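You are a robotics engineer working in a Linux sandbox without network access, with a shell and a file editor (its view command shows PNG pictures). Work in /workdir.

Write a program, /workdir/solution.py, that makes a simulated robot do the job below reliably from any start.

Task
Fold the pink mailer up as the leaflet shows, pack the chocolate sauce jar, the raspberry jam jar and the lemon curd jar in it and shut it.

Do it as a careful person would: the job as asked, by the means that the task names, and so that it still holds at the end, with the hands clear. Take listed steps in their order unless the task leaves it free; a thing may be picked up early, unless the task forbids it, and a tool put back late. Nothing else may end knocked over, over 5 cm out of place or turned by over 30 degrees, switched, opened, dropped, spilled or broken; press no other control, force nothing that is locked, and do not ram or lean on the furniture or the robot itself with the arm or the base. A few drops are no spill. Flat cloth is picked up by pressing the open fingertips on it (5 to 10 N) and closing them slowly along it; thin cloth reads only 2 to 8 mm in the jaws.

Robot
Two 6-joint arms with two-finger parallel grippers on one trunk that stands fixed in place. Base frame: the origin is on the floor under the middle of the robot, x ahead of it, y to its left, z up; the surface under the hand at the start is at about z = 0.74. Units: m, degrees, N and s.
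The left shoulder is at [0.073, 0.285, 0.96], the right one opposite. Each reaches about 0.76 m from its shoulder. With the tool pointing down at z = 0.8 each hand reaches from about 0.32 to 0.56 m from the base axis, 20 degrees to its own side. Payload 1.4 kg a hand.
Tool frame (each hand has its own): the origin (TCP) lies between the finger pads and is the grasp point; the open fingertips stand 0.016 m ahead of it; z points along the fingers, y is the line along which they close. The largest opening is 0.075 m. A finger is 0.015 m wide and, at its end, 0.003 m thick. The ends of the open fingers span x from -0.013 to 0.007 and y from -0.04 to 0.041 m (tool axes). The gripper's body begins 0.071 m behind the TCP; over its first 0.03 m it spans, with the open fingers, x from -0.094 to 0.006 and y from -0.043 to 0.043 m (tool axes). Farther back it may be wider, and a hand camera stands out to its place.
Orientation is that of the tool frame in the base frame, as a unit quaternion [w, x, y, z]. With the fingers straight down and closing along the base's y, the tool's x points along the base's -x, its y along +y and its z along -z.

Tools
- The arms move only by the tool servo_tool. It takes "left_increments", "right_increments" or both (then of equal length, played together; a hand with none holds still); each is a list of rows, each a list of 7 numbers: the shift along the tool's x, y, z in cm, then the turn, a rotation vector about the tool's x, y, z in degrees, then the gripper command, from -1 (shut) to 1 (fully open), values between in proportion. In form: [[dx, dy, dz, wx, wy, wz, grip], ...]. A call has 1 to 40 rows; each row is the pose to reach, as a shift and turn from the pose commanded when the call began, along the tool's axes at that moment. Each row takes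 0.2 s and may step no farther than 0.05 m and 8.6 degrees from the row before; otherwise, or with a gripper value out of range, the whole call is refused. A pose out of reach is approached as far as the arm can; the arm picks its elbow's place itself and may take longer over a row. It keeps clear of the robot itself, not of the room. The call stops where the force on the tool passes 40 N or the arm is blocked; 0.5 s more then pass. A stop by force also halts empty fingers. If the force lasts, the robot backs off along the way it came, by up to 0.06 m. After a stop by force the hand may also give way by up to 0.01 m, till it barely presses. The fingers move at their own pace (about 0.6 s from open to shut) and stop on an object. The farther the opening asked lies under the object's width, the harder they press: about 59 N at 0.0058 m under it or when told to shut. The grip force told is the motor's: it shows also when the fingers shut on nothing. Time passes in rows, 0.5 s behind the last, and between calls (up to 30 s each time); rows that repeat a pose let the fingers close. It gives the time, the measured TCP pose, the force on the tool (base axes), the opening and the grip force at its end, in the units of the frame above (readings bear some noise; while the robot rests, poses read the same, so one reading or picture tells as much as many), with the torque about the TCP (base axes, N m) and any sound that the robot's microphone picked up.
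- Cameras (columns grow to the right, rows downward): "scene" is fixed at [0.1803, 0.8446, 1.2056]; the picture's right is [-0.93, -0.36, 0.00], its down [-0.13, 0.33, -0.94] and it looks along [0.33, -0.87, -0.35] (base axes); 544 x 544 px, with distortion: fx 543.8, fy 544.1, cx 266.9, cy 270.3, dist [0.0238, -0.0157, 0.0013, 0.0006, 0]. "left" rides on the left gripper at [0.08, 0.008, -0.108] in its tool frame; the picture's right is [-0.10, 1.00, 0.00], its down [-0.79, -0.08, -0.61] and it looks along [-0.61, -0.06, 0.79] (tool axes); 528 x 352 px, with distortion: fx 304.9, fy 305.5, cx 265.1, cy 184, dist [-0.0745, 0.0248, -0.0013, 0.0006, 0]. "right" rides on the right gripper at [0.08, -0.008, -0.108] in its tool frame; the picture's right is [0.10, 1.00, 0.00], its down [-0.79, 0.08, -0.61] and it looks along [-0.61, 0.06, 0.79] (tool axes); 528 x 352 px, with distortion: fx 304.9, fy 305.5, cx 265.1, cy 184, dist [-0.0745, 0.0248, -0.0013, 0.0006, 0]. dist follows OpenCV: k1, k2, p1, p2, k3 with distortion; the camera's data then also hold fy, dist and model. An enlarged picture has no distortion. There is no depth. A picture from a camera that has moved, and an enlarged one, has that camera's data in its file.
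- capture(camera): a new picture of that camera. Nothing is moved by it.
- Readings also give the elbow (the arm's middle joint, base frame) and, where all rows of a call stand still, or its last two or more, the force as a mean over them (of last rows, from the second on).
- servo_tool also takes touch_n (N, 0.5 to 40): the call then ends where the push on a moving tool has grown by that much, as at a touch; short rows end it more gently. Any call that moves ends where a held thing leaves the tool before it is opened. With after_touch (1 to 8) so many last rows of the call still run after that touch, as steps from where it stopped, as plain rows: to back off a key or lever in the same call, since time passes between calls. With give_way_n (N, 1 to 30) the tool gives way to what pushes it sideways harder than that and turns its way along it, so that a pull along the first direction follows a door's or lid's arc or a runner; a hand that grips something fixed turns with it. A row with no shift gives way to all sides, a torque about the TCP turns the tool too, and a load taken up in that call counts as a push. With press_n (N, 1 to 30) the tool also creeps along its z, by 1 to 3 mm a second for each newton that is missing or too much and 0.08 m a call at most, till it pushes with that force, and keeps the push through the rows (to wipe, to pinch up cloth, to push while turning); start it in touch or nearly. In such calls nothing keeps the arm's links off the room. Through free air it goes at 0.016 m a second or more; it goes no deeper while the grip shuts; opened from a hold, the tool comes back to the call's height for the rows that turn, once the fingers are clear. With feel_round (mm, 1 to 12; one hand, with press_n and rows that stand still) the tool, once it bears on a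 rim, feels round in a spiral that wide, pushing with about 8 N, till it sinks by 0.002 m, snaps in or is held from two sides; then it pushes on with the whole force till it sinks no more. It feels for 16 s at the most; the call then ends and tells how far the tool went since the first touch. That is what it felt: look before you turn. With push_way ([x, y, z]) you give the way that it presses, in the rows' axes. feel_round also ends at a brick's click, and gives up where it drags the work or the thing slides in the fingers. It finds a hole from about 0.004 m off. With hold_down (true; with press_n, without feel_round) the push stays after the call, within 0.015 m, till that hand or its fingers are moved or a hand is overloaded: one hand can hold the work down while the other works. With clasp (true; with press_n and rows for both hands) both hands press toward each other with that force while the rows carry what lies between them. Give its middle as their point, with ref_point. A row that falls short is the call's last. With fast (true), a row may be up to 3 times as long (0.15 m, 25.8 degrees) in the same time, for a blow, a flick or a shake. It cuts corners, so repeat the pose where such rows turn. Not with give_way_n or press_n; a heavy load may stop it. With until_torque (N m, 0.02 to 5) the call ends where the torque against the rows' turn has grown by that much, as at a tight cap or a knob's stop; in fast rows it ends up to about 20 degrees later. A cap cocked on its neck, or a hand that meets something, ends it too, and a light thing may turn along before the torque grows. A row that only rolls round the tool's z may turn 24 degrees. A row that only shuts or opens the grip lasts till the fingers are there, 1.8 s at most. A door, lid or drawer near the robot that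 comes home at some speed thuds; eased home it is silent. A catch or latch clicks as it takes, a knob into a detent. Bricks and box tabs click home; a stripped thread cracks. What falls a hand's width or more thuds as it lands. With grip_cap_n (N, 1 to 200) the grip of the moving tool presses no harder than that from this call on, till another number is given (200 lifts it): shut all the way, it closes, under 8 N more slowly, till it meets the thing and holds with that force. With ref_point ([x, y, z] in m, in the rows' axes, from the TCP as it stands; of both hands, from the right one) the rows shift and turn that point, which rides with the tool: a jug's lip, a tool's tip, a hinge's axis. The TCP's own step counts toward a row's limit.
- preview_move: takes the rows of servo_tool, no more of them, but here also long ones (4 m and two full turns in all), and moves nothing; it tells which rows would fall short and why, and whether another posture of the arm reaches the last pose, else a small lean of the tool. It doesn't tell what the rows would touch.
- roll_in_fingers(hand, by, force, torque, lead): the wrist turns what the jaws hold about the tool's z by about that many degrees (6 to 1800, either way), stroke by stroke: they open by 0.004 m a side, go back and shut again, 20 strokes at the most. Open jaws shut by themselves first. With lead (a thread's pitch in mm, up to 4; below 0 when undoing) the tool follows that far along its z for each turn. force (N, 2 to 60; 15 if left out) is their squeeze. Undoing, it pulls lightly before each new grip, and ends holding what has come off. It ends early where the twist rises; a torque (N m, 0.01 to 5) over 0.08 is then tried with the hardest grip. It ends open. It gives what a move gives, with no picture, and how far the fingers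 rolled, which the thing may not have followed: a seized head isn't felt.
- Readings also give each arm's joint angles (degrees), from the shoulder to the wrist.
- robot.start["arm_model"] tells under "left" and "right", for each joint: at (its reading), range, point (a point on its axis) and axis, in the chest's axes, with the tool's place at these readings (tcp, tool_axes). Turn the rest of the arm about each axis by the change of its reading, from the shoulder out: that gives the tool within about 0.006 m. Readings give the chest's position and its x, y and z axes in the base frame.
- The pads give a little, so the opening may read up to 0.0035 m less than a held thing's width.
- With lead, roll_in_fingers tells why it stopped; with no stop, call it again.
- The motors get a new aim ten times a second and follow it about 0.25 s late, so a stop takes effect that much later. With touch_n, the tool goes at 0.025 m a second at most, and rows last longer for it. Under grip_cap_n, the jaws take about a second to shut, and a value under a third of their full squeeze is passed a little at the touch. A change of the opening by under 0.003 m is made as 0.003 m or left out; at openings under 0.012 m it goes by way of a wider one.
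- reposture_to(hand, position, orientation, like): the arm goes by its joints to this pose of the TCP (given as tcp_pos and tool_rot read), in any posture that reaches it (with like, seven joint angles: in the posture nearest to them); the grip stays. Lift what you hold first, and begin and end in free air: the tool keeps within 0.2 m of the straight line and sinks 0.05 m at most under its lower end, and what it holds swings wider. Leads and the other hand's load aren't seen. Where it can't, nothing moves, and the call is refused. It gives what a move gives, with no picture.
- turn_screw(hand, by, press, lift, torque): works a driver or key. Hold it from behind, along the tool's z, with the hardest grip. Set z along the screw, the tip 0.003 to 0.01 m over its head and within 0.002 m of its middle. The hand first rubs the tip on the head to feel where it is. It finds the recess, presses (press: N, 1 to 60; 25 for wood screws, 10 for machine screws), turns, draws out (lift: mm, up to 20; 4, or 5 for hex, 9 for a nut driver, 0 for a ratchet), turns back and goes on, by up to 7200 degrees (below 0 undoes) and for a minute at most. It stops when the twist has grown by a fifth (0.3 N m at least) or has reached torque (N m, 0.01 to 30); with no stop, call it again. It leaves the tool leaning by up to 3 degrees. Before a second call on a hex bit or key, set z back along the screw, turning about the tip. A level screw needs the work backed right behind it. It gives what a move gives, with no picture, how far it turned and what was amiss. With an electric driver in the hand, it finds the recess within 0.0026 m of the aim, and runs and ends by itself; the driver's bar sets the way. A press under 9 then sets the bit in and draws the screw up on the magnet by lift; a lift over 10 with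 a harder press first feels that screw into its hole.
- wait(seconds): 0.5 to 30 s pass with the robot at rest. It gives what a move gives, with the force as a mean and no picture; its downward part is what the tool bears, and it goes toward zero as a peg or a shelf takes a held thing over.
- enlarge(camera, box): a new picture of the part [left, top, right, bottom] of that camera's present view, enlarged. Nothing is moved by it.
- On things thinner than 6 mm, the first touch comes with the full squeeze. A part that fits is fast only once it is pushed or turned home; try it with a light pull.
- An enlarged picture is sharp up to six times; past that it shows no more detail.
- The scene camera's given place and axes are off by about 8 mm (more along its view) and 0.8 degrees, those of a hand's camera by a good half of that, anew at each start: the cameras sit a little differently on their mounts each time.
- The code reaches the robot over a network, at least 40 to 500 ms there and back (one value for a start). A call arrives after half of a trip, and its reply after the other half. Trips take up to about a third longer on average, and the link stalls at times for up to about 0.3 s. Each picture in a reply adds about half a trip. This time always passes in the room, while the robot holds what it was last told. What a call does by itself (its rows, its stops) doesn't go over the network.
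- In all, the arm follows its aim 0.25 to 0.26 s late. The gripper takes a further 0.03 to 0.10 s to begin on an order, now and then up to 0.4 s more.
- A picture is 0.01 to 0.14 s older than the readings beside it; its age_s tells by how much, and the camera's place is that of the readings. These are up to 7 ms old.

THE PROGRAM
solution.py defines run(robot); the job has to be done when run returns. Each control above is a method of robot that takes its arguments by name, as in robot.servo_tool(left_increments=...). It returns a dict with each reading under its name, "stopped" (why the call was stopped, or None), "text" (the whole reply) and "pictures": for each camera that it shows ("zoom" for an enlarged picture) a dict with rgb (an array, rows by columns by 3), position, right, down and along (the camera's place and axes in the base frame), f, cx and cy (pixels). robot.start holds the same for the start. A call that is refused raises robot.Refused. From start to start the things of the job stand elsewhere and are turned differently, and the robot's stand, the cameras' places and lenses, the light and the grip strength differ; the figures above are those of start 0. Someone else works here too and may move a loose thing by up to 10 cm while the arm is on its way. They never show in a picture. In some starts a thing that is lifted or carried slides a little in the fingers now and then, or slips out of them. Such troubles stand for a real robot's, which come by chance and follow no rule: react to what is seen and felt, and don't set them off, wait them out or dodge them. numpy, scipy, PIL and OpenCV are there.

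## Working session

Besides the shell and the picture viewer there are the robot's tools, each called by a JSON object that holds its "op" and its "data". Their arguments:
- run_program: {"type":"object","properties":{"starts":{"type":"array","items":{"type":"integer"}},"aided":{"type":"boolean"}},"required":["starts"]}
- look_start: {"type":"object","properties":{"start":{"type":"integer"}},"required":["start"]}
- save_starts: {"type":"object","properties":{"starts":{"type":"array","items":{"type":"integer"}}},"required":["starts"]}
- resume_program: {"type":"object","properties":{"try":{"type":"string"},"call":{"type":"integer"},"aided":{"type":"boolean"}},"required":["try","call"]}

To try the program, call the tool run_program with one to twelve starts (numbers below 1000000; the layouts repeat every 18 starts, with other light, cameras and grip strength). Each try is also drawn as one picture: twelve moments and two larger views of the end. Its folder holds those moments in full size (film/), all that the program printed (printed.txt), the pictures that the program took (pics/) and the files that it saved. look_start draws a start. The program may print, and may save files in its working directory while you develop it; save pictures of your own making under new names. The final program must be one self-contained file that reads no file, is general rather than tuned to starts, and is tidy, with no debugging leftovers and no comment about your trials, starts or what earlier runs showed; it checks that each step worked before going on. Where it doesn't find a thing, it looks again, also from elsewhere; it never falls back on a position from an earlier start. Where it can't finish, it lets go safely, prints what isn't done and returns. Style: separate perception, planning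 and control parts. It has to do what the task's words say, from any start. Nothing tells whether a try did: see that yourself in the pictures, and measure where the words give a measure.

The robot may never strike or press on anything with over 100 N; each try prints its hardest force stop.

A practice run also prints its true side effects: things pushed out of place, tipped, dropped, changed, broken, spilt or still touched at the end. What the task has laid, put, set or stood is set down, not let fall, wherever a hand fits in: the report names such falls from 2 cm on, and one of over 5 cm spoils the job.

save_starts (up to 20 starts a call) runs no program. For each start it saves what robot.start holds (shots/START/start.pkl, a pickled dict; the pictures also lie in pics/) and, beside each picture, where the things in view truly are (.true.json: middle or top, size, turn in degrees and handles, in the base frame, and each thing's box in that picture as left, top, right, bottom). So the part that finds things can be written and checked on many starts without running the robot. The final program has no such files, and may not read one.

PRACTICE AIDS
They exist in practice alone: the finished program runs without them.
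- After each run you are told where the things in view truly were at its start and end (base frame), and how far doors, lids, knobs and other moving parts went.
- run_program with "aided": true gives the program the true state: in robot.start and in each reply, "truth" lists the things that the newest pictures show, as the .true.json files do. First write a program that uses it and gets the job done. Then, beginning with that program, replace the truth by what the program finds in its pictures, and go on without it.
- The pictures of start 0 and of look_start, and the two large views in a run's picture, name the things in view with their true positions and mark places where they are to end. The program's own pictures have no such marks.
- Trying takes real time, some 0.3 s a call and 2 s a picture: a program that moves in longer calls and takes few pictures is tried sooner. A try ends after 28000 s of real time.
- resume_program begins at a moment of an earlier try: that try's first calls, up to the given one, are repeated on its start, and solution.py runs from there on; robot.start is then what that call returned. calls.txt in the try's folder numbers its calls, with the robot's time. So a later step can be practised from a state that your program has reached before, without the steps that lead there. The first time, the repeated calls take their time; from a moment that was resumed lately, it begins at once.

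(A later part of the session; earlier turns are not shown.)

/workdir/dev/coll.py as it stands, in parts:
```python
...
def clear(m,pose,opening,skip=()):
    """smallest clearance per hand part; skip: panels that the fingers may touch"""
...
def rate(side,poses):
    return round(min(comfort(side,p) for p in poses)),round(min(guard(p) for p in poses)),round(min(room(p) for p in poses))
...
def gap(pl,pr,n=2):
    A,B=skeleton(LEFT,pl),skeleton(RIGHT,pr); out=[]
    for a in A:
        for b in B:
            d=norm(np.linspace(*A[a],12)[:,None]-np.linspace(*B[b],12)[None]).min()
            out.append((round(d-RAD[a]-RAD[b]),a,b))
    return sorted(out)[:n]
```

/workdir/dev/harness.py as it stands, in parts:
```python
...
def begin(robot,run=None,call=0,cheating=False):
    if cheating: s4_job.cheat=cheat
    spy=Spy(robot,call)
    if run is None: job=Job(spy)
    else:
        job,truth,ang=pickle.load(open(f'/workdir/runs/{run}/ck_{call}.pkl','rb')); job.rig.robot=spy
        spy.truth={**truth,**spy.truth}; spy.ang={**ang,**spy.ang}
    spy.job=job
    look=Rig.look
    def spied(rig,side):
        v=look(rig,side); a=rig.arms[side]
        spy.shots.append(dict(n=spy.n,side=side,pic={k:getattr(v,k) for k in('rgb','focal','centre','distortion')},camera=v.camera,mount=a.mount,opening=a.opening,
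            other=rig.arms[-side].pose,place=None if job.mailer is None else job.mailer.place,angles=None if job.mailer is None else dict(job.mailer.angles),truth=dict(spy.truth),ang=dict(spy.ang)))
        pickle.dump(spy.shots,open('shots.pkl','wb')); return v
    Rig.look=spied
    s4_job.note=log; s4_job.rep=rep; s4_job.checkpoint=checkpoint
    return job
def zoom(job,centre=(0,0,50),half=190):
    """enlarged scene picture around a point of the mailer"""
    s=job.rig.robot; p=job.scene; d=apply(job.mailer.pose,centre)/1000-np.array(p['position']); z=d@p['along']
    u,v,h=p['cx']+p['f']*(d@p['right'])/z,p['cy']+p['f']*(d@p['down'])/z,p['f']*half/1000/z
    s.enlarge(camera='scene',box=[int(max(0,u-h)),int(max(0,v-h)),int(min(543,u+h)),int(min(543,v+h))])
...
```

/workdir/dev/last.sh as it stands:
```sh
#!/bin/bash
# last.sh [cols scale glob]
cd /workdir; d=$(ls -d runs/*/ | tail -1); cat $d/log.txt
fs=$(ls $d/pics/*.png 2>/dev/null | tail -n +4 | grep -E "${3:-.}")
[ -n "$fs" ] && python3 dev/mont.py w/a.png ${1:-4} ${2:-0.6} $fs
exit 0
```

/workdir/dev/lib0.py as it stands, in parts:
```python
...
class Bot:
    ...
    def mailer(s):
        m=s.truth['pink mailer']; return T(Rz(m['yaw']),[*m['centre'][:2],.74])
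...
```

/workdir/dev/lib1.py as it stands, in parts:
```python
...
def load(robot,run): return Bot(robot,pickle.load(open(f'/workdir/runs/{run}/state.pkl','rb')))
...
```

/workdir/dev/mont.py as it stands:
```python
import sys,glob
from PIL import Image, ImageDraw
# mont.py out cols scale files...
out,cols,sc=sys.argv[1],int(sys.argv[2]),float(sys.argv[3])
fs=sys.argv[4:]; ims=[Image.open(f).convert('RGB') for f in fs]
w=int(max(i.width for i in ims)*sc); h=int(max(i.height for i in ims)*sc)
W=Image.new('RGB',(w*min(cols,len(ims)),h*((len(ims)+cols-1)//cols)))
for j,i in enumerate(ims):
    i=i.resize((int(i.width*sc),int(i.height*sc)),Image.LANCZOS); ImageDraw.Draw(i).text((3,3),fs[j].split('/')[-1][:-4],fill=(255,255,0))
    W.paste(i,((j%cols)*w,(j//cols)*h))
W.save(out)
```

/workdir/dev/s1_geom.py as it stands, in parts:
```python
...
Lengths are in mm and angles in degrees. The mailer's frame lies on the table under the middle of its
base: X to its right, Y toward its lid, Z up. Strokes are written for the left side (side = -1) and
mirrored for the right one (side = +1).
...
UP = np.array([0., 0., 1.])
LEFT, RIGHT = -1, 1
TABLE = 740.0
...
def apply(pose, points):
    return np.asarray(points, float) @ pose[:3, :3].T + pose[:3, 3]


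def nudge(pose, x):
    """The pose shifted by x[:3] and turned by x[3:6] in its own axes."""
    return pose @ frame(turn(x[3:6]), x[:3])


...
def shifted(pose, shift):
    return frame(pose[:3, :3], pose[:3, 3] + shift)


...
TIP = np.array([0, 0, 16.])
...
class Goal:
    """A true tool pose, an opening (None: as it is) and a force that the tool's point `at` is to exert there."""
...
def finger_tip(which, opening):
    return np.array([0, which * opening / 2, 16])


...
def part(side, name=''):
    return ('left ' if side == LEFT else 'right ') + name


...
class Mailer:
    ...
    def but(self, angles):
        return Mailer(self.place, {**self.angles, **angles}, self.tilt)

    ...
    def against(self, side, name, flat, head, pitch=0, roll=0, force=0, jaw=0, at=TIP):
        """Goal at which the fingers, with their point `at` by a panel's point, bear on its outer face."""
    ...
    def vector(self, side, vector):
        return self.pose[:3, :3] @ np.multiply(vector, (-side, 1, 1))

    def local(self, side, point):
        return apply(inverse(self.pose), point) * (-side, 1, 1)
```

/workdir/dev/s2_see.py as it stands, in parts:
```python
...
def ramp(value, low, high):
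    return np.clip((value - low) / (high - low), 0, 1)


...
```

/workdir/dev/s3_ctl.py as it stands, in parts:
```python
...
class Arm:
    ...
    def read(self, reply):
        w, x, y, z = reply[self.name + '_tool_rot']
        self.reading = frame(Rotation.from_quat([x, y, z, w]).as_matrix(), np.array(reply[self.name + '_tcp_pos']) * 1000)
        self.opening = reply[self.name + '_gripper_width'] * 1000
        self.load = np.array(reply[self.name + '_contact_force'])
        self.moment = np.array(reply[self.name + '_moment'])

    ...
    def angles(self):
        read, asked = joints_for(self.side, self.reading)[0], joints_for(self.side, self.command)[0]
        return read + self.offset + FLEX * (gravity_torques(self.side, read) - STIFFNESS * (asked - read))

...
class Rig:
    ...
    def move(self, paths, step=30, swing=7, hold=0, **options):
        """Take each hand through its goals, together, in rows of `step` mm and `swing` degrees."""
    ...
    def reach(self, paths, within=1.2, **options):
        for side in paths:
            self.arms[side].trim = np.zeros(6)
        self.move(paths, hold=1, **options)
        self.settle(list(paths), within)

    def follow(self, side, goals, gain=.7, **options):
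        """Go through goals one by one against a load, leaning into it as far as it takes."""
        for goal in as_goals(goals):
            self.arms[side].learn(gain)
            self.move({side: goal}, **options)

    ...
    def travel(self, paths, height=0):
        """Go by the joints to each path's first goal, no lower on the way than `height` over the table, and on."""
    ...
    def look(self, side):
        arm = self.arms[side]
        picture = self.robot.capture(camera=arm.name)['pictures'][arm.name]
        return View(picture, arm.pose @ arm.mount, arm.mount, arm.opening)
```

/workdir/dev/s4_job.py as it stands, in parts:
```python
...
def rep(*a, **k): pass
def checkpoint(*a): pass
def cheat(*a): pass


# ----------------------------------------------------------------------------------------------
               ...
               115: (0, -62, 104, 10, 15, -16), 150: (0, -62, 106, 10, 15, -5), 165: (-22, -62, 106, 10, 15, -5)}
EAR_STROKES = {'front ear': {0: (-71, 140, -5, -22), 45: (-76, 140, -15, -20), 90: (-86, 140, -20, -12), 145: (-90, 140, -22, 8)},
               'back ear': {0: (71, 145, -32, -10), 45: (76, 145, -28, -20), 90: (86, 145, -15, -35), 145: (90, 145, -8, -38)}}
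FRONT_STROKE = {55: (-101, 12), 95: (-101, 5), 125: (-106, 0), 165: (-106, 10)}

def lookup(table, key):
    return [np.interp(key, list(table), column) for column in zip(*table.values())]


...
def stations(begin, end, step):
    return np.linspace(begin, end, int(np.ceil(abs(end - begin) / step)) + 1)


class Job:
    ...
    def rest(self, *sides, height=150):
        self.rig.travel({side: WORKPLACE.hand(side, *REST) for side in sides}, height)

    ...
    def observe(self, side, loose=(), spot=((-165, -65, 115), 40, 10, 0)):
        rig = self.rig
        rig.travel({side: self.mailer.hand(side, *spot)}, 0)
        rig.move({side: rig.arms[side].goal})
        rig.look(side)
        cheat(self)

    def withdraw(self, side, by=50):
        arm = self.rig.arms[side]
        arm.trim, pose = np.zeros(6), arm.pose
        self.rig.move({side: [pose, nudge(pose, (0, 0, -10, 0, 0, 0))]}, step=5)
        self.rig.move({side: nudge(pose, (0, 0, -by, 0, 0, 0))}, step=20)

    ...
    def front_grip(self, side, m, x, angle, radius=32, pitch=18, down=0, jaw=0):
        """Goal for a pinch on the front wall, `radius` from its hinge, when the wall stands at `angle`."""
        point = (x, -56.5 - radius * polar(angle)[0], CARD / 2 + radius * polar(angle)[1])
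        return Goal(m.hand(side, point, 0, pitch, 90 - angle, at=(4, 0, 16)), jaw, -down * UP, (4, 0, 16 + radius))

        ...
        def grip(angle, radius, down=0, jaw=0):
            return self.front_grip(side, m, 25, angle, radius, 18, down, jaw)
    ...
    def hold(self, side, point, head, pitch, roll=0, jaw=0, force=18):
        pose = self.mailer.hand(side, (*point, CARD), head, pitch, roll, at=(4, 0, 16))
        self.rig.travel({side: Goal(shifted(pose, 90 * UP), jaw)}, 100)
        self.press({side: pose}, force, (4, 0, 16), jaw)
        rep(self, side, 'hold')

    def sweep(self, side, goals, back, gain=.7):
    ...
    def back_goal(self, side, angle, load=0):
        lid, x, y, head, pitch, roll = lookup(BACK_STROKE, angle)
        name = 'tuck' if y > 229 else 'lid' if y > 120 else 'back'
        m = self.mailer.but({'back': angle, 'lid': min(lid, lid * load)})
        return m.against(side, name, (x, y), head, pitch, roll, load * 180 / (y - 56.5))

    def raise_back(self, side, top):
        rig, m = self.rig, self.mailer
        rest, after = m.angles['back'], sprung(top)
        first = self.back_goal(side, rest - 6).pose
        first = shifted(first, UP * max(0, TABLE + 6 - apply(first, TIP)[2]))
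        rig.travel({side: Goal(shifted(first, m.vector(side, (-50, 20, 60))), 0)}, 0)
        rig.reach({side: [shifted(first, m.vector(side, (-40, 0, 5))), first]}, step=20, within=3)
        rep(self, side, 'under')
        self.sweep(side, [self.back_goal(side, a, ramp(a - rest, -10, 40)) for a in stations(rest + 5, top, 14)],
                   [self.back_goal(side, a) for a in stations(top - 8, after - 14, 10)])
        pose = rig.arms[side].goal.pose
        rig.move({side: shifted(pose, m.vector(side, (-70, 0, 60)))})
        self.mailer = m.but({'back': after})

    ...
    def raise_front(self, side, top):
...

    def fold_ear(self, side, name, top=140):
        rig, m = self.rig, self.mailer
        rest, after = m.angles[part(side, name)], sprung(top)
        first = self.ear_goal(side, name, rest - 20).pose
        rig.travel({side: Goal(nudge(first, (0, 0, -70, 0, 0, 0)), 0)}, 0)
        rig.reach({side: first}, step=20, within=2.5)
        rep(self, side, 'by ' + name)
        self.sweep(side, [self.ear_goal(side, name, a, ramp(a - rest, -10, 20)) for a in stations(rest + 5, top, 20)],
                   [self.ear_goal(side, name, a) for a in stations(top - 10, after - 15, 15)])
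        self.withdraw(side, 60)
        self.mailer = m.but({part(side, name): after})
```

```bash
cd /workdir && python3 - <<'E'
s=open('dev/s4_job.py').read()
a=s.index("EAR_STROKES ="); b=s.index("FRONT_STROKE =")
s=s[:a]+"""EAR_STROKES = {'front ear': {-22: (-73, 0, 25, 15), 10: (-72, 0, 32, 20), 45: (-77, 0, 42, 8), 90: (-86, 0, 42, 0), 135: (-90, 0, 30, -5)},
               'back ear': {-22: (73, 125, -27, -28), 10: (72, 125, -22, -36), 45: (77, 130, -16, -40), 90: (86, 145, -9, -38),
                            135: (90, 150, -8, -43)}}
"""+s[b:]
s=s.replace("rest - 20).pose","rest - 15).pose")
s=s.replace("def fold_ear(self, side, name, top=140):","def fold_ear(self, side, name, top=135):")
s=s.replace("        rep(self, side, 'by ' + name)\n","        rep(self, side, 'by ' + name); zoom(self)\n")
s=s.replace("def cheat(*a): pass\n","def cheat(*a): pass\ndef zoom(*a): pass\n")
open('dev/s4_job.py','w').write(s)
s=open('dev/harness.py').read()
s=s.replace("s4_job.note=log;","s4_job.zoom=zoom; s4_job.note=log;")
open('dev/harness.py','w').write(s)
E
cat > solution.py <<'E'
import sys; sys.path.insert(0,'/workdir/dev')
from harness import *
@guarded
def run(robot):
    job=begin(robot,'036_start9',270,True); cheat(job); rig=job.rig; job.mailer.angles['back']=76
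    job.hold(LEFT,(-200,0),0,32,0,70,16)
    job.fold_ear(RIGHT,'front ear'); job.fold_ear(RIGHT,'back ear'); job.withdraw(LEFT,60); job.observe(RIGHT); checkpoint(job,'right ears')
    job.hold(RIGHT,(-200,0),0,32,0,70,16)
    job.fold_ear(LEFT,'front ear'); job.fold_ear(LEFT,'back ear'); job.withdraw(RIGHT,60); job.observe(LEFT); checkpoint(job,'left ears')
E
```

```text
(no output)
```

{"op": "resume_program", "data": {"try": "036_start9", "call": 270, "aided": true}}

```text
start 9: the program ran to its end; ended at 605 s after 87 calls; force stops 0; side effects: none; picture: runs/038_start9/film.png
truly, at the start (base frame, m): pink mailer middle [0.32, 0.003, 0.741], turned -96.0 degrees; chocolate sauce jar middle [0.465, -0.246, 0.759], turned 82.0 degrees; pink mailer inside top [0.324, 0.003, 0.743], turned -96.0 degrees; raspberry jam jar middle [0.472, 0.331, 0.759], turned -133.0 degrees; lemon curd jar middle [0.571, -0.195, 0.759], turned -107.0 degrees; pink mailer left outer wall middle [0.333, 0.137, 0.741], turned to -0.0 degrees (shut 90.0, open 0.0); pink mailer left wall top middle [0.337, 0.172, 0.741], turned to 0.0 degrees (shut 90.0, open 0.0); pink mailer left front ear middle [0.246, 0.136, 0.741], turned to -0.0 degrees (shut 90.0, open 0.0); pink mailer left inner wall middle [0.341, 0.206, 0.741], turned to 0.0 degrees (shut 90.0, open 0.0); pink mailer left back ear middle [0.419, 0.119, 0.741], turned to 0.0 degrees (shut 90.0, open 0.0); pink mailer front wall middle [0.232, 0.012, 0.741], turned to 0.0 degrees (shut 90.0, open 0.0); pink mailer back wall middle [0.407, -0.006, 0.741], turned to -0.0 degrees (shut 90.0, open 0.0); pink mailer left lid wing middle [0.505, 0.1, 0.741], turned to 0.0 degrees (shut 90.0,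 open 0.0); pink mailer right inner wall middle [0.299, -0.2, 0.741], turned to 0.0 degrees (shut 90.0, open 0.0); pink mailer lid middle [0.493, -0.015, 0.741], turned to -0.0 degrees (shut 90.0, open 0.0); pink mailer right wall top middle [0.302, -0.166, 0.741], turned to 0.0 degrees (shut 90.0, open 0.0)
truly, at the end (base frame, m): pink mailer middle [0.362, -0.009, 0.741], turned -93.0 degrees; chocolate sauce jar middle [0.485, -0.338, 0.759], turned 82.0 degrees; pink mailer inside top [0.366, -0.009, 0.743], turned -93.0 degrees; raspberry jam jar middle [0.472, 0.331, 0.759], turned -133.0 degrees; pink mailer right inner wall middle [0.35, -0.213, 0.741], turned to 0.4 degrees (shut 90.0, open 0.0); pink mailer right wall top middle [0.352, -0.178, 0.742], turned to -0.4 degrees (shut 90.0, open 0.0); pink mailer left front ear middle [0.325, 0.101, 0.778], turned to 71.6 degrees (shut 90.0, open 0.0); pink mailer right outer wall middle [0.354, -0.144, 0.742], turned to 0.0 degrees (shut 90.0, open 0.0); pink mailer right back ear middle [0.402, -0.119, 0.779], turned to 72.8 degrees (shut 90.0, open 0.0); pink mailer right front ear middle [0.312, -0.115, 0.777], turned to 68.7 degrees (shut 90.0, open 0.0); pink mailer left wall top middle [0.372, 0.161, 0.742], turned to -0.4 degrees (shut 90.0, open 0.0); pink mailer left outer wall middle [0.37, 0.126, 0.742], turned to 0.0 degrees (shut 90.0, open 0.0); pink mailer left inner wall middle [0.374, 0.195, 0.742], turned to 0.4 degrees (shut 90.0, open 0.0); pink mailer right lid wing middle [0.453, -0.13, 0.852], turned to -0.2 degrees (shut 90.0, open 0.0); pink mailer left back ear middle [0.415, 0.097, 0.779], turned to 70.4 degrees (shut 90.0, open 0.0); pink mailer left lid wing middle [0.466, 0.101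, 0.852], turned to -0.0 degrees (shut 90.0, open 0.0)
truly, parts that move: pink mailer left outer wall turns from 90 (shut) to 0 (open) degrees: -0 at the start, -0.1 to 1.8 on the way, 0 at the end; pink mailer left wall top turns from 90 (shut) to 0 (open) degrees: 0 at the start, -0.5 to 0 on the way, -0.4 at the end; pink mailer left front ear turns from 90 (shut) to 0 (open) degrees: -0 at the start, -8.7 to 135.7 on the way, 71.6 at the end; pink mailer left inner wall turns from 90 (shut) to 0 (open) degrees: 0 at the start, 0 to 0.6 on the way, 0.4 at the end; pink mailer left back ear turns from 90 (shut) to 0 (open) degrees: 0 at the start, -10.7 to 134.1 on the way, 70.4 at the end; pink mailer front wall turns from 90 (shut) to 0 (open) degrees: 0 at the start, 0 to 89.2 on the way, 71.9 at the end; pink mailer back wall turns from 90 (shut) to 0 (open) degrees: -0 at the start, -0 to 79.4 on the way, 66.9 at the end; pink mailer left lid wing turns from 90 (shut) to 0 (open) degrees: 0 at the start, 0 to 0 on the way, -0 at the end
```

```bash
cd /workdir && dev/last.sh 3 0.8
```

```text
#276 hold l [-197    4    6] miss [ 0 -4  0] w70/0 F [ 0  2 17] (362 -9 -93) lfe:-9 lbe:-11 front:81 back:82 lid:6 rbe:-11 rfe:-9
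#279 by front ear r [-133  -85   12] miss [0 0 2] w0/40 F [0 1 0] (362 -9 -93) lfe:-9 lbe:-11 front:80 back:82 lid:6 rbe:-11 rfe:-9
#281 sweep r [-137  -64   17] miss [-3 -3 -1] w0/41 F [ 0 -2 -2] (362 -9 -93) lfe:-9 lbe:-11 front:82 back:82 lid:6 rbe:-11 rfe:9
#283 sweep r [-137  -45   22] miss [-1  3  1] w0/40 F [ 0 -2 -1] (365 -8 -93) lfe:-9 lbe:-11 front:85 back:82 lid:6 rbe:-11 rfe:33
#285 sweep r [-117  -19   35] miss [ 1 -4 -1] w0/40 F [-1 -2  1] (365 -9 -93) lfe:-9 lbe:-11 front:85 back:82 lid:6 rbe:-11 rfe:78
#287 sweep r [-88 -24  40] miss [-1  2 -1] w0/40 F [-1 -1  0] (365 -9 -93) lfe:-9 lbe:-11 front:75 back:82 lid:6 rbe:-11 rfe:115
#289 sweep r [-76 -31  40] miss [1 2 0] w0/41 F [-1 -1  0] (365 -9 -93) lfe:-9 lbe:-11 front:72 back:74 lid:6 rbe:-11 rfe:130
#290 sprung r [-127  -32   28] miss [-1  2  2] w0/40 F [-1  2 -1] (365 -9 -93) lfe:-9 lbe:-11 front:73 back:74 lid:6 rbe:-11 rfe:69
#295 by back ear r [-131   91    9] miss [0 1 1] w0/40 F [-1  3  0] (364 -9 -93) lfe:-9 lbe:-11 front:73 back:74 lid:6 rbe:-11 rfe:69
#297 sweep r [-138   72   12] miss [-1  3  1] w0/41 F [ 0  3 -1] (364 -9 -93) lfe:-9 lbe:-11 front:73 back:74 lid:6 rfe:69
#299 sweep r [-138   50   25] miss [-1 -3 -2] w0/40 F [0 2 0] (363 -9 -93 tilt2) lfe:-9 lbe:-11 front:73 back:78 lid:6 rbe:21 rfe:69
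#301 sweep r [-124   29   33] miss [0 1 0] w0/41 F [-1  3 -2] (362 -9 -93) lfe:-9 lbe:-11 front:73 back:79 lid:6 rbe:61 rfe:69
#303 sweep r [-98  22  42] miss [-1  2 -1] w0/41 F [ 0  1 -2] (362 -9 -93) lfe:-9 lbe:-11 front:73 back:77 lid:6 rbe:105 rfe:69
#305 sweep r [-73  36  45] miss [ 0 -2 -4] w0/40 F [-2 -2  2] (362 -9 -93) lfe:-9 lbe:-11 front:73 back:67 lid:6 rbe:138 rfe:69
#306 sweep r [-73  35  44] miss [ 0 -2 -2] w0/40 F [0 1 1] (362 -9 -93) lfe:-9 lbe:-11 front:73 back:67 lid:6 rbe:138 rfe:69
#307 sprung r [-126   30   32] miss [-1  1  0] w0/41 F [ 0 -2  1] (362 -9 -93) lfe:-9 lbe:-11 front:73 back:67 lid:6 rbe:73 rfe:69
== CK 314 right ears t=543.8 (362 -9 -93) lfe:-9 lbe:-11 front:73 back:67 lid:6 rbe:73 rfe:69
   believed [366.5  -8.6 -93. ] front:73 back:67 lid:6 lfe:-9 lbe:-11 rfe:69 rbe:73
#320 hold r [-195    2    6] miss [-2 -2 -1] w70/0 F [ 1  0 16] (362 -9 -93) lfe:-9 lbe:-11 front:73 back:67 lid:6 rbe:73 rfe:69
#322 by front ear l [-131  -90   10] miss [-1  0 -1] w0/42 F [ 0 -2  2] (362 -9 -93) lfe:-9 lbe:-11 front:73 back:67 lid:6 rbe:73 rfe:69
#324 sweep l [-138  -67   15] miss [-2 -3 -1] w0/43 F [0 0 0] (362 -9 -93) lbe:-11 front:75 back:67 lid:6 rbe:73 rfe:69
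#326 sweep l [-140  -52   23] miss [-1  4  1] w0/42 F [-1 -3  0] (362 -9 -93) lfe:13 lbe:-11 front:86 back:67 lid:6 rbe:73 rfe:69
#328 sweep l [-120  -28   39] miss [ 3  0 -1] w0/42 F [-2 -1  1] (362 -9 -93) lfe:66 lbe:-11 front:89 back:67 lid:6 rbe:73 rfe:69
#330 sweep l [-86 -27  46] miss [-2 -1 -2] w0/42 F [0 1 1] (362 -9 -93) lfe:117 lbe:-11 front:73 back:67 lid:6 rbe:73 rfe:69
#332 sweep l [-75 -37  42] miss [1 2 1] w0/43 F [ 0  0 -1] (362 -9 -93) lfe:136 lbe:-11 front:72 back:67 lid:6 rbe:73 rfe:69
#333 sprung l [-130  -36   32] miss [0 1 1] w0/42 F [-1  2  0] (362 -9 -93) lfe:72 lbe:-11 front:72 back:67 lid:6 rbe:73 rfe:69
#338 by back ear l [-129   94    3] miss [0 0 0] w0/42 F [0 0 0] (362 -9 -93) lfe:72 lbe:-11 front:72 back:67 lid:6 rbe:73 rfe:69
#340 sweep l [-137   75    6] miss [-2  3  3] w0/43 F [ 1  4 -2] (362 -9 -93) lfe:72 lbe:2 front:72 back:69 lid:6 rbe:73 rfe:69
#342 sweep l [-137   55   25] miss [-2 -4 -2] w0/42 F [ 1  3 -2] (362 -9 -93 tilt2) lfe:72 lbe:22 front:72 back:69 lid:6 rbe:73 row:2 rfe:69
#344 sweep l [-123   35   36] miss [0 0 1] w0/42 F [-2  2 -1] (362 -9 -93) lfe:72 lbe:60 front:72 back:79 lid:6 rbe:73 rfe:69
#346 sweep l [-99  30  44] miss [0 1 1] w0/42 F [-1  0 -1] (362 -9 -93) lfe:72 lbe:99 front:72 back:78 lid:6 rbe:73 rfe:69
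#348 sweep l [-73  42  48] miss [ 0 -2 -3] w0/42 F [-1  0  1] (362 -9 -93) lfe:72 lbe:133 front:72 back:67 lid:6 rbe:73 rfe:69
#349 sweep l [-73  41  44] miss [-1  0  1] w0/42 F [-1 -1  0] (362 -9 -93) lfe:72 lbe:134 front:72 back:67 lid:6 rbe:73 rfe:69
#350 sprung l [-127   37   36] miss [ 0 -1 -1] w0/42 F [-1 -2  0] (362 -9 -93) lfe:72 lbe:70 front:72 back:67 lid:6 rbe:73 rfe:69
== CK 357 left ears t=605.0 (362 -9 -93) lfe:72 lbe:70 front:72 back:67 lid:6 rbe:73 rfe:69
   believed [366.5  -8.6 -93. ] front:72 back:67 lid:6 lfe:72 lbe:70 rfe:69 rbe:73
```

```bash
cd /workdir
ls runs/038_start9/pics; python3 dev/mont.py w/a.png 2 1.0 $(ls runs/038_start9/pics/*.png | tail -3) runs/038_start9/film/11*.png
```

```text
321_right.json
321_right.png
331_zoom.json
331_zoom.png
348_zoom.json
348_zoom.png
367_right.json
367_right.png
376_zoom.json
376_zoom.png
393_zoom.json
393_zoom.png
412_left.json
412_left.png
```

View /workdir/w/a.png

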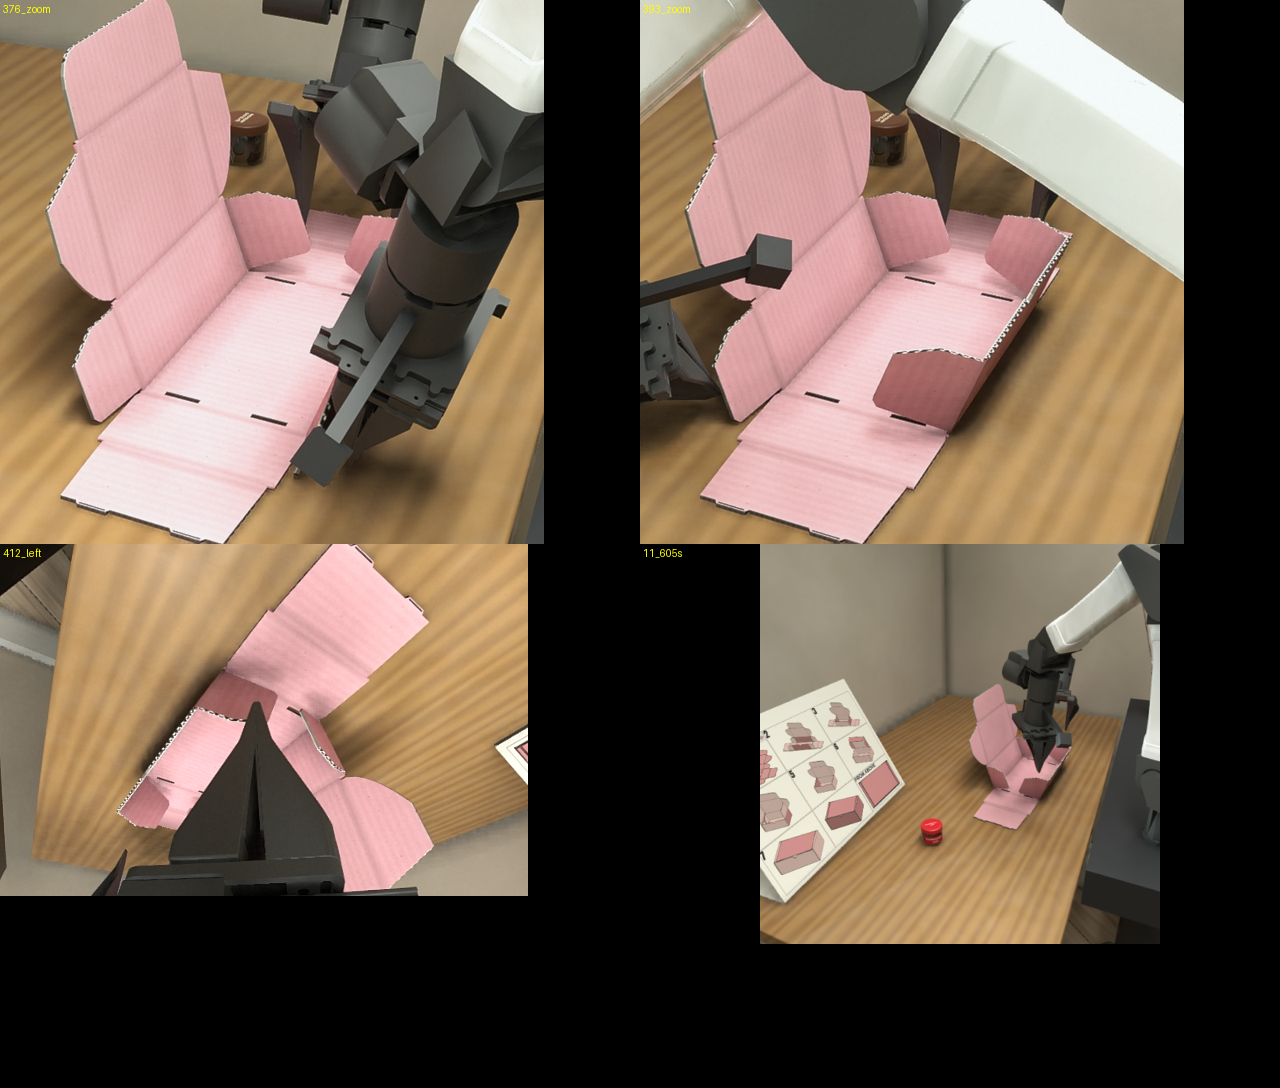

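```bash
cd /workdir && python3 - <<'E'
s=open('dev/s4_job.py').read()
s=s.replace("FRONT_STROKE =","""SIDE_STROKE = {14: (12, 1, 1, 0, 15, -45), 54: (45, 5, 4, 0, 20, -45), 84: (75, 5, 4, 0, 25, -40), 117: (92, 15, 10, 20, 30, -25),
               152: (92, 35, 25, 45, 32, -12), 187: (92, 55, 40, 54, 32, 0), 210: (90, 70, 50, 48, 32, 0),
               240: (90, 85, 65, 32, 32, 0), 260: (90, 90, 80, 18, 32, 0), 270: (90, 90, 90, 9, 32, 0)}
FRONT_STROKE =""")
s+='''
    def side_goal(self, side, fold, load=0):
        """Goal for the inner finger on the side flap when its three creases together are folded that far."""
        *creases, jaw, pitch, roll = lookup(SIDE_STROKE, fold)
        m = self.mailer.but({part(side, name): angle for name, angle in zip(('outer wall', 'wall top', 'inner wall'), creases)})
        return m.against(side, 'inner wall', (-216, 0), 90, pitch, roll, load, jaw, finger_tip(-1, jaw) + (3, 0, 0))

    def take_front(self, side, x=-65, pitch=25):
        rig, m = self.rig, self.mailer
        around = self.front_grip(side, m, x, m.angles['front'], 32, pitch, 0, 30)
        rig.travel({side: Goal(nudge(around.pose, (0, 0, -70, 0, 0, 0)), 30)}, 100)
        rig.reach({side: around}, step=20, within=2.5)
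        rig.grip(side, 0, 60)
        rep(self, side, 'took front')

    def raise_side(self, side):
        rig, m = self.rig, self.mailer
        self.take_front(-side)
        held = self.front_grip(-side, m, -65, 89, 32, 25)
        first = self.side_goal(side, 14).pose
        first = shifted(first, UP * (TABLE + 8 - apply(first, TIP)[2]))
        rig.travel({side: Goal(shifted(first, m.vector(side, (-45, 0, 50))), 0)}, 100)
        rig.reach({-side: [held, shifted(held.pose, 45 * UP)], side: shifted(first, m.vector(side, (-40, 0, 3)))}, step=15, within=2.5)
        rig.look(side); zoom(self)
        rep(self, -side, 'lifted')
        rig.reach({side: first}, step=15, within=3)
        rep(self, side, 'under')
        held.force = -5 * UP
        rig.move({-side: [held.pose, held], side: self.side_goal(side, 22)}, step=10, hold=1)
        rep(self, -side, 'lowered')
        self.sweep(side, [self.side_goal(side, a, 1) for a in stations(35, 117, 16)], [])

    def roll_side(self, side):
        rig = self.rig
        for fold in stations(130, 270, 12):
            rig.follow(side, self.side_goal(side, fold, 2 * (fold < 205)), .5 * (fold < 205), step=10, grip_cap_n=15)
            rep(self, side, 'roll %d' % fold)
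            if abs(fold - 200) < 6: zoom(self)
        rig.grip(side, 0, 50)
        rep(self, side, 'squeezed'); zoom(self)
'''
open('dev/s4_job.py','w').write(s)
E
cat > w/t1.py <<'E'
import sys; sys.path.insert(0,'/workdir/dev')
from harness import *
from coll import *
job,_,_=pickle.load(open('runs/038_start9/ck_357.pkl','rb'))
m=job.mailer=job.mailer.but({'front':89,'back':82,'left front ear':90,'left back ear':90})
H=job.front_grip(RIGHT,m,-65,89,32,25).pose
for f in (14,54,84,117,152,187,210,240,270):
    c3=lookup(SIDE_STROKE,f); mm=m.but(dict(zip(('left outer wall','left wall top','left inner wall'),c3))); g=job.side_goal(LEFT,f)
    c=clear(mm,g.pose,g.jaw,['left inner wall'])
    print(f,[mm.local(LEFT,apply(g.pose,finger_tip(w,g.jaw))).round() for w in (1,-1)],rate(LEFT,[g.pose]),gap(g.pose,H,1)[0][0],c['finger'],c['body'],c['cam'])
E
python3 w/t1.py
cat > solution.py <<'E'
import sys; sys.path.insert(0,'/workdir/dev')
from harness import *
@guarded
def run(robot):
    job=begin(robot,'038_start9',357,True); cheat(job); rig=job.rig
    job.rest(LEFT)
    job.raise_side(LEFT); checkpoint(job,'side up'); job.roll_side(LEFT); checkpoint(job,'side rolled')
    rig.grip(LEFT,40); rep(job,LEFT,'open'); job.withdraw(LEFT,80); rig.grip(RIGHT,30); job.withdraw(RIGHT,70); job.rest(RIGHT); job.observe(LEFT); zoom(job); checkpoint(job,'left side')
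E
```

```text
14 [array([-219.,    3.,    8.]), array([-219.,    3.,    8.])] (42, 92, 141) 250 (10, 'table') (35, 'table') (53, 'table')
54 [array([-182.,    3.,   84.]), array([-182.,    3.,   84.])] (42, 80, 176) 192 (52, 'left wall top') (61, 'left inner wall') (98, 'left inner wall')
84 [array([-130.,    3.,  112.]), array([-130.,    3.,  112.])] (38, 69, 200) 138 (45, 'left wing') (62, 'left inner wall') (100, 'left inner wall')
117 [array([-102.,    3.,  104.]), array([-84.,   3., 112.])] (41, 59, 218) 102 (35, 'tuck') (42, 'tuck') (92, 'left inner wall')
152 [array([-105.,    3.,   85.]), array([-61.,   3.,  94.])] (46, 52, 222) 89 (21, 'left wall top') (33, 'tuck') (92, 'left inner wall')
187 [array([-106.,    3.,   67.]), array([-52.,   3.,  67.])] (53, 51, 218) 62 (8, 'left wall top') (33, 'tuck') (88, 'front')
210 [array([-107.,    3.,   49.]), array([-59.,   3.,  49.])] (51, 51, 213) 61 (2, 'left outer wall') (32, 'lid') (76, 'front')
240 [array([-105.,    3.,   30.]), array([-73.,   3.,  30.])] (49, 52, 207) 65 (1, 'left outer wall') (32, 'left wing') (64, 'front')
270 [array([-104.,    3.,   23.]), array([-95.,   3.,  23.])] (46, 52, 204) 74 (0, 'left outer wall') (28, 'left wall top') (58, 'front')
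```

{"op": "resume_program", "data": {"try": "038_start9", "call": 357, "aided": true}}

```text
start 9: the program ran to its end; ended at 670 s after 49 calls; force stops 0; side effects: none; picture: runs/039_start9/film.png
truly, at the start (base frame, m): pink mailer middle [0.32, 0.003, 0.741], turned -96.0 degrees; chocolate sauce jar middle [0.465, -0.246, 0.759], turned 82.0 degrees; pink mailer inside top [0.324, 0.003, 0.743], turned -96.0 degrees; raspberry jam jar middle [0.472, 0.331, 0.759], turned -133.0 degrees; lemon curd jar middle [0.571, -0.195, 0.759], turned -107.0 degrees; pink mailer left outer wall middle [0.333, 0.137, 0.741], turned to -0.0 degrees (shut 90.0, open 0.0); pink mailer left wall top middle [0.337, 0.172, 0.741], turned to 0.0 degrees (shut 90.0, open 0.0); pink mailer left front ear middle [0.246, 0.136, 0.741], turned to -0.0 degrees (shut 90.0, open 0.0); pink mailer left inner wall middle [0.341, 0.206, 0.741], turned to 0.0 degrees (shut 90.0, open 0.0); pink mailer left back ear middle [0.419, 0.119, 0.741], turned to 0.0 degrees (shut 90.0, open 0.0); pink mailer front wall middle [0.232, 0.012, 0.741], turned to 0.0 degrees (shut 90.0, open 0.0); pink mailer back wall middle [0.407, -0.006, 0.741], turned to -0.0 degrees (shut 90.0, open 0.0); pink mailer left lid wing middle [0.505, 0.1, 0.741], turned to 0.0 degrees (shut 90.0, open 0.0); pink mailer right inner wall middle [0.299, -0.2, 0.741], turned to 0.0 degrees (shut 90.0, open 0.0); pink mailer lid middle [0.493, -0.015, 0.741], turned to -0.0 degrees (shut 90.0, open 0.0); pink mailer right wall top middle [0.302, -0.166, 0.741], turned to 0.0 degrees (shut 90.0, open 0.0)
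truly, at the end (base frame, m): pink mailer middle [0.364, -0.013, 0.741], turned -93.0 degrees; chocolate sauce jar middle [0.485, -0.338, 0.759], turned 82.0 degrees; pink mailer inside top [0.368, -0.013, 0.743], turned -93.0 degrees; raspberry jam jar middle [0.472, 0.331, 0.759], turned -133.0 degrees; lemon curd jar middle [0.555, -0.311, 0.759], turned -107.0 degrees; pink mailer left inner wall middle [0.369, 0.107, 0.815], turned to 60.9 degrees (shut 90.0, open 0.0); pink mailer left wall top middle [0.37, 0.131, 0.793], turned to 31.7 degrees (shut 90.0, open 0.0); pink mailer left front ear middle [0.331, 0.093, 0.775], turned to 79.0 degrees (shut 90.0, open 0.0); pink mailer left outer wall middle [0.369, 0.111, 0.766], turned to 49.7 degrees (shut 90.0, open 0.0); pink mailer left back ear middle [0.414, 0.093, 0.778], turned to 70.4 degrees (shut 90.0, open 0.0); pink mailer left lid wing middle [0.463, 0.098, 0.853], turned to -0.0 degrees (shut 90.0, open 0.0); pink mailer front wall middle [0.302, -0.01, 0.772], turned to 81.0 degrees (shut 90.0, open 0.0); pink mailer right lid wing middle [0.453, -0.133, 0.853], turned to -0.2 degrees (shut 90.0, open 0.0); pink mailer right inner wall middle [0.355, -0.217, 0.742], turned to 0.4 degrees (shut 90.0, open 0.0); pink mailer right front ear middle [0.321, -0.12, 0.775], turned to 68.6 degrees (shut 90.0, open 0.0); pink mailer right wall top middle [0.356, -0.183, 0.742], turned to -0.4 degrees (shut 90.0, open 0.0)
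truly, parts that move: pink mailer left outer wall turns from 90 (shut) to 0 (open) degrees: -0 at the start, -0.1 to 89.7 on the way, 49.7 at the end; pink mailer left wall top turns from 90 (shut) to 0 (open) degrees: 0 at the start, -0.5 to 63.4 on the way, 31.7 at the end; pink mailer left front ear turns from 90 (shut) to 0 (open) degrees: -0 at the start, -8.7 to 135.7 on the way, 79 at the end; pink mailer left inner wall turns from 90 (shut) to 0 (open) degrees: 0 at the start, 0 to 112 on the way, 60.9 at the end; pink mailer left back ear turns from 90 (shut) to 0 (open) degrees: 0 at the start, -10.7 to 134.1 on the way, 70.4 at the end; pink mailer front wall turns from 90 (shut) to 0 (open) degrees: 0 at the start, 0 to 89.4 on the way, 81 at the end; pink mailer back wall turns from 90 (shut) to 0 (open) degrees: -0 at the start, -0 to 79.4 on the way, 69.1 at the end; pink mailer left lid wing turns from 90 (shut) to 0 (open) degrees: 0 at the start, 0 to 0 on the way, -0 at the end
```

```bash
cd /workdir && cat $(ls -d runs/*/ | tail -1)log.txt; python3 dev/mont.py w/a.png 3 0.75 $(ls -d runs/*/ | tail -1)pics/*.png
```

```text
#362 took front r [-60 -66  35] miss [-1 -1 -1] w2/56 F [1 0 0] (367 -8 -92) lfe:72 lbe:70 front:71 back:67 lid:5 rbe:73 rfe:69
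#367 lifted r [-62 -58  80] miss [0 1 1] w2/56 F [0 0 0] (361 -10 -92 tilt23) lfe:72 lbe:70 front:66 back:67 lid:5 rbe:73 rfe:69
#370 under l [-220    5    7] miss [ 2 -2  1] w0/42 F [-2  1 -1] (361 -18 -93 tilt20) low:3 lfe:72 lbe:70 front:69 back:67 lid:5 rbe:73 rfe:69
#371 lowered r [-68 -61  37] miss [ 7  4 -2] w2/56 F [-3 -1  3] (363 -18 -93) low:10 lwt:8 lfe:72 liw:7 lbe:70 front:89 back:68 lid:5 rbe:73 rfe:69
#372 sweep l [-202    5   54] miss [-4 -2 -2] w0/42 F [-2  2 -2] (364 -16 -92) low:15 lwt:18 lfe:72 liw:14 lbe:70 front:88 back:68 lid:5 rbe:73 rfe:69
#374 sweep l [-170    0   92] miss [1 3 3] w0/42 F [-1  1 -2] (366 -8 -91 tilt2) low:28 lwt:43 lfe:75 liw:14 lbe:70 front:86 back:68 lid:5 rbe:73 rfe:69
#376 sweep l [-121   -1  114] miss [-3  3 -2] w4/0 F [-1 -1 -2] (362 -13 -92) low:64 lwt:32 lfe:87 liw:7 lbe:77 front:89 back:68 lid:5 rbe:73 rfe:69
#378 sweep l [-92   4 112] miss [-1 -2 -4] w20/0 F [-2 -2  1] (362 -13 -92) low:81 lwt:33 lfe:89 liw:7 lbe:86 front:89 back:68 lid:5 rbe:73 rfe:69
#379 sweep l [-91   5 111] miss [-2 -3 -3] w20/0 F [0 1 2] (362 -13 -92) low:82 lwt:34 lfe:89 liw:7 lbe:86 front:89 back:68 lid:5 rbe:73 rfe:69
== CK 379 side up t=636.6 (362 -13 -92) low:82 lwt:34 lfe:89 liw:7 lbe:86 front:89 back:68 lid:5 rbe:73 rfe:69
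   believed [366.5  -8.6 -93. ] front:72 back:67 lid:6 lfe:72 lbe:70 rfe:69 rbe:73
#380 roll 130 l [-82   4 105] miss [-6 -1 -3] w29/0 F [0 1 0] (362 -13 -92) low:88 lwt:34 lfe:89 liw:8 lbe:89 front:89 back:68 lid:5 rbe:73 rfe:69
#381 roll 141 l [-83   3  98] miss [-2  0 -2] w38/0 F [-2 -1  2] (362 -13 -92) low:89 lwt:40 lfe:89 liw:11 lbe:90 front:89 back:68 lid:5 rbe:73 rfe:69
#382 roll 153 l [-81   3  91] miss [-1  0 -2] w45/0 F [-1 -1  3] (362 -13 -92) low:90 lwt:46 lfe:90 liw:13 lbe:94 front:89 back:68 lid:5 rbe:73 rfe:69
#383 roll 165 l [-80   3  82] miss [ 0 -1 -1] w48/0 F [0 0 2] (362 -13 -92) low:88 lwt:60 lfe:89 liw:14 lbe:94 front:89 back:68 lid:5 rbe:73 rfe:69
#384 roll 176 l [-80   3  76] miss [ 1 -1 -2] w51/0 F [-1  0  3] (362 -13 -92) low:87 lwt:63 lfe:89 liw:23 lbe:92 front:89 back:68 lid:5 rbe:73 rfe:69
#385 roll 188 l [-79   3  68] miss [ 0 -1 -2] w54/0 F [-1 -1  3] (362 -13 -92) low:88 lwt:58 lfe:89 liw:41 lbe:94 front:89 back:68 lid:5 rbe:73 rfe:69
#386 roll 200 l [-82   4  58] miss [ 2 -2 -2] w51/0 F [1 0 3] (362 -13 -92) low:88 lwt:49 lfe:89 liw:65 lbe:90 front:89 back:68 lid:5 rbe:73 rfe:69
#388 roll 211 l [-81   6  51] miss [-2 -3 -3] w48/0 F [ 1 -1  4] (362 -13 -92) low:88 lwt:46 lfe:89 liw:76 lbe:88 front:89 back:68 lid:5 rbe:73 rfe:69
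#389 roll 223 l [-81   7  48] miss [-3 -4 -8] w43/1 F [ 0 -1  4] (362 -13 -92) low:88 lwt:42 lfe:89 liw:84 lbe:89 front:89 back:68 lid:5 rbe:73 rfe:69
#390 roll 235 l [-83   8  46] miss [ -5  -6 -13] w37/8 F [-2 -4  9] (363 -13 -92) low:89 lwt:37 lfe:90 liw:95 lbe:90 front:89 back:68 lid:5 rbe:73 rfe:69
#391 roll 246 l [-84   9  45] miss [ -8  -6 -18] w34/11 F [-1 -6 14] (363 -13 -92) low:90 lwt:32 lfe:90 liw:103 lbe:91 front:89 back:68 lid:5 rbe:73 rfe:69
#392 roll 258 l [-84  13  45] miss [-12 -10 -21] w33/12 F [-1 -6 15] (366 -13 -93) low:89 lwt:30 lfe:90 liw:106 lbe:90 front:88 back:68 lid:5 rbe:73 rfe:69
#393 roll 270 l [-84  13  45] miss [-16 -11 -22] w33/11 F [ 1 -6 15] (366 -13 -93) low:89 lwt:29 lfe:89 liw:107 lbe:89 front:88 back:68 lid:5 rbe:73 rfe:69
#394 squeezed l [-85  14  45] miss [-14 -12 -22] w29/43 F [-1 -7 13] (366 -14 -93) low:90 lwt:27 lfe:90 liw:112 lbe:89 front:88 back:68 lid:5 rbe:73 rfe:69
== CK 395 side rolled t=652.3 (366 -14 -93) low:90 lwt:27 lfe:90 liw:112 lbe:89 front:88 back:68 lid:5 rbe:73 rfe:69
   believed [366.5  -8.6 -93. ] front:72 back:67 lid:6 lfe:72 lbe:70 rfe:69 rbe:73
#396 open l [-80  19  41] miss [-19 -16 -17] w40/0 F [ 1 -2  6] (366 -14 -93) low:89 lwt:30 lfe:89 liw:105 lbe:89 front:88 back:68 lid:5 rbe:73 rfe:69
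== CK 406 left side t=669.4 (364 -13 -93) low:50 lwt:32 lfe:79 liw:61 lbe:70 front:81 back:69 lid:5 rbe:73 rfe:69
   believed [368.5 -12.6 -93. ] front:81 back:69 lid:5 lfe:79 lbe:70 low:50 lwt:32 liw:61 rfe:69 rbe:73
```

View /workdir/w/a.png

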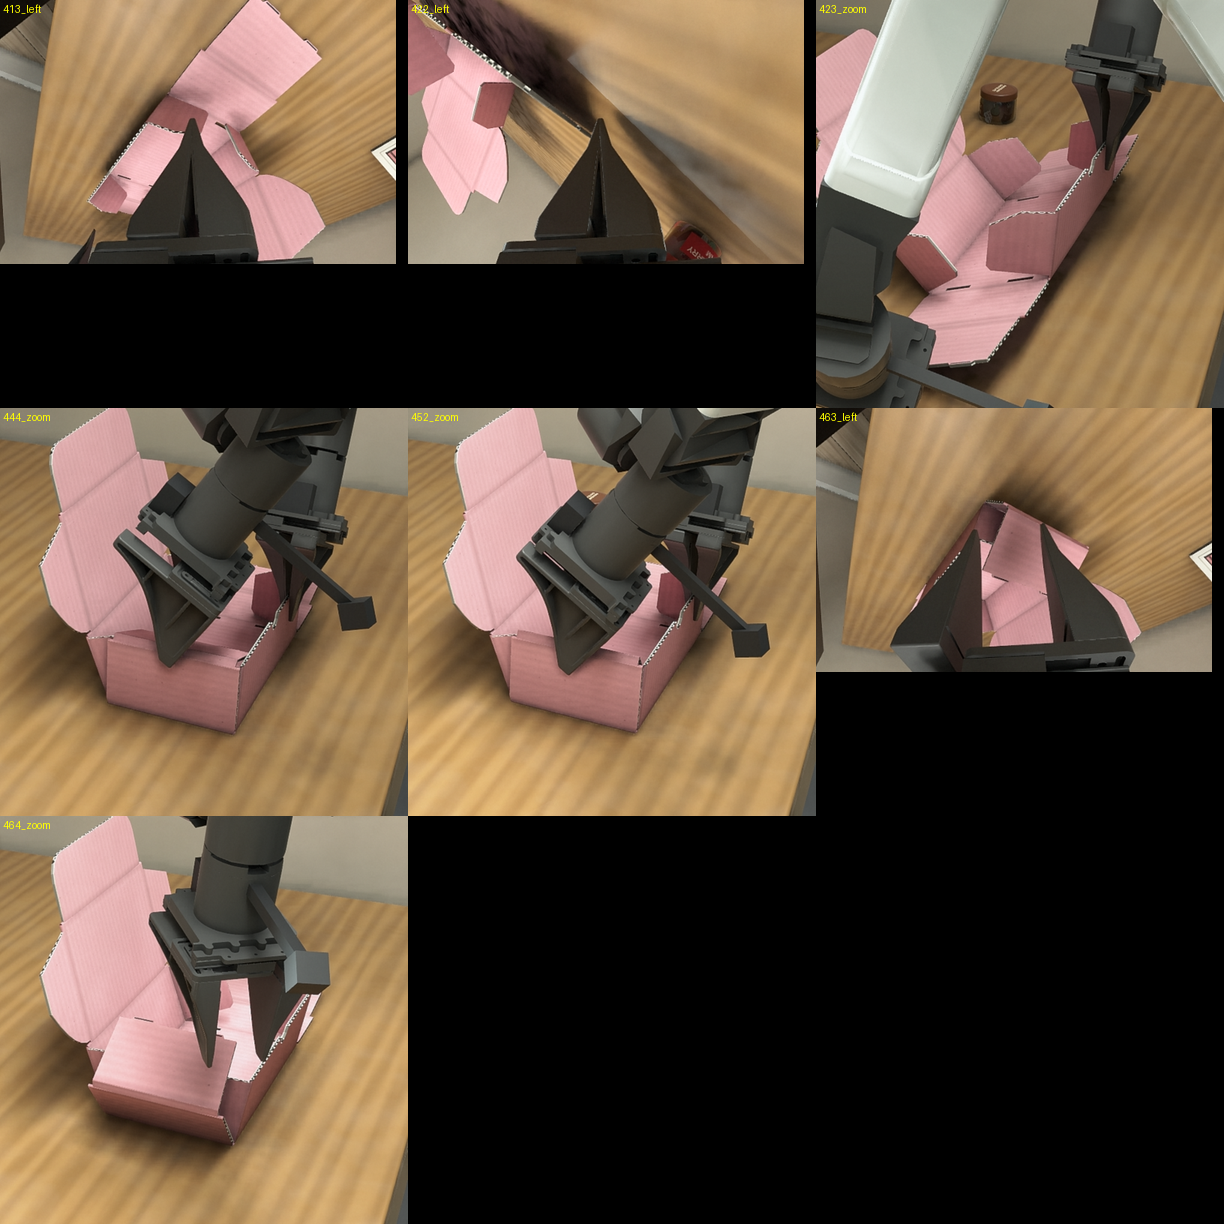

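```bash
cd /workdir
cat > solution.py <<'E'
import sys; sys.path.insert(0,'/workdir/dev')
from harness import *
@guarded
def run(robot):
    job=begin(robot,'036_start9',270,True); cheat(job); rig=job.rig; job.mailer.angles['back']=74
    job.hold(LEFT,(-220,0),0,32,0,70,16)
    job.raise_back(RIGHT,168); job.observe(RIGHT); checkpoint(job,'back 168')
    job.raise_front(RIGHT,168); job.observe(RIGHT); checkpoint(job,'front 168')
E
python3 - <<'E'
s=open('dev/s4_job.py').read()
s=s.replace("""        self.sweep(side, [self.back_goal(side, a, ramp(a - rest, -10, 40)) for a in stations(rest + 5, top, 14)],
                   [self.back_goal(side, a) for a in stations(top - 8, after - 14, 10)])""","""        angles = [a for a in (*range(20, 101, 16), 108, 111, 113, 115, 128, 140, 150, 160) if rest < a < top - 3] + [top]
        self.sweep(side, [self.back_goal(side, a, ramp(a - rest, -10, 40)) for a in angles],
                   [self.back_goal(side, a) for a in [*(a for a in angles[-2::-1] if a > after - 14), after - 14]])""")
open('dev/s4_job.py','w').write(s)
E
```

```text
(no output)
```

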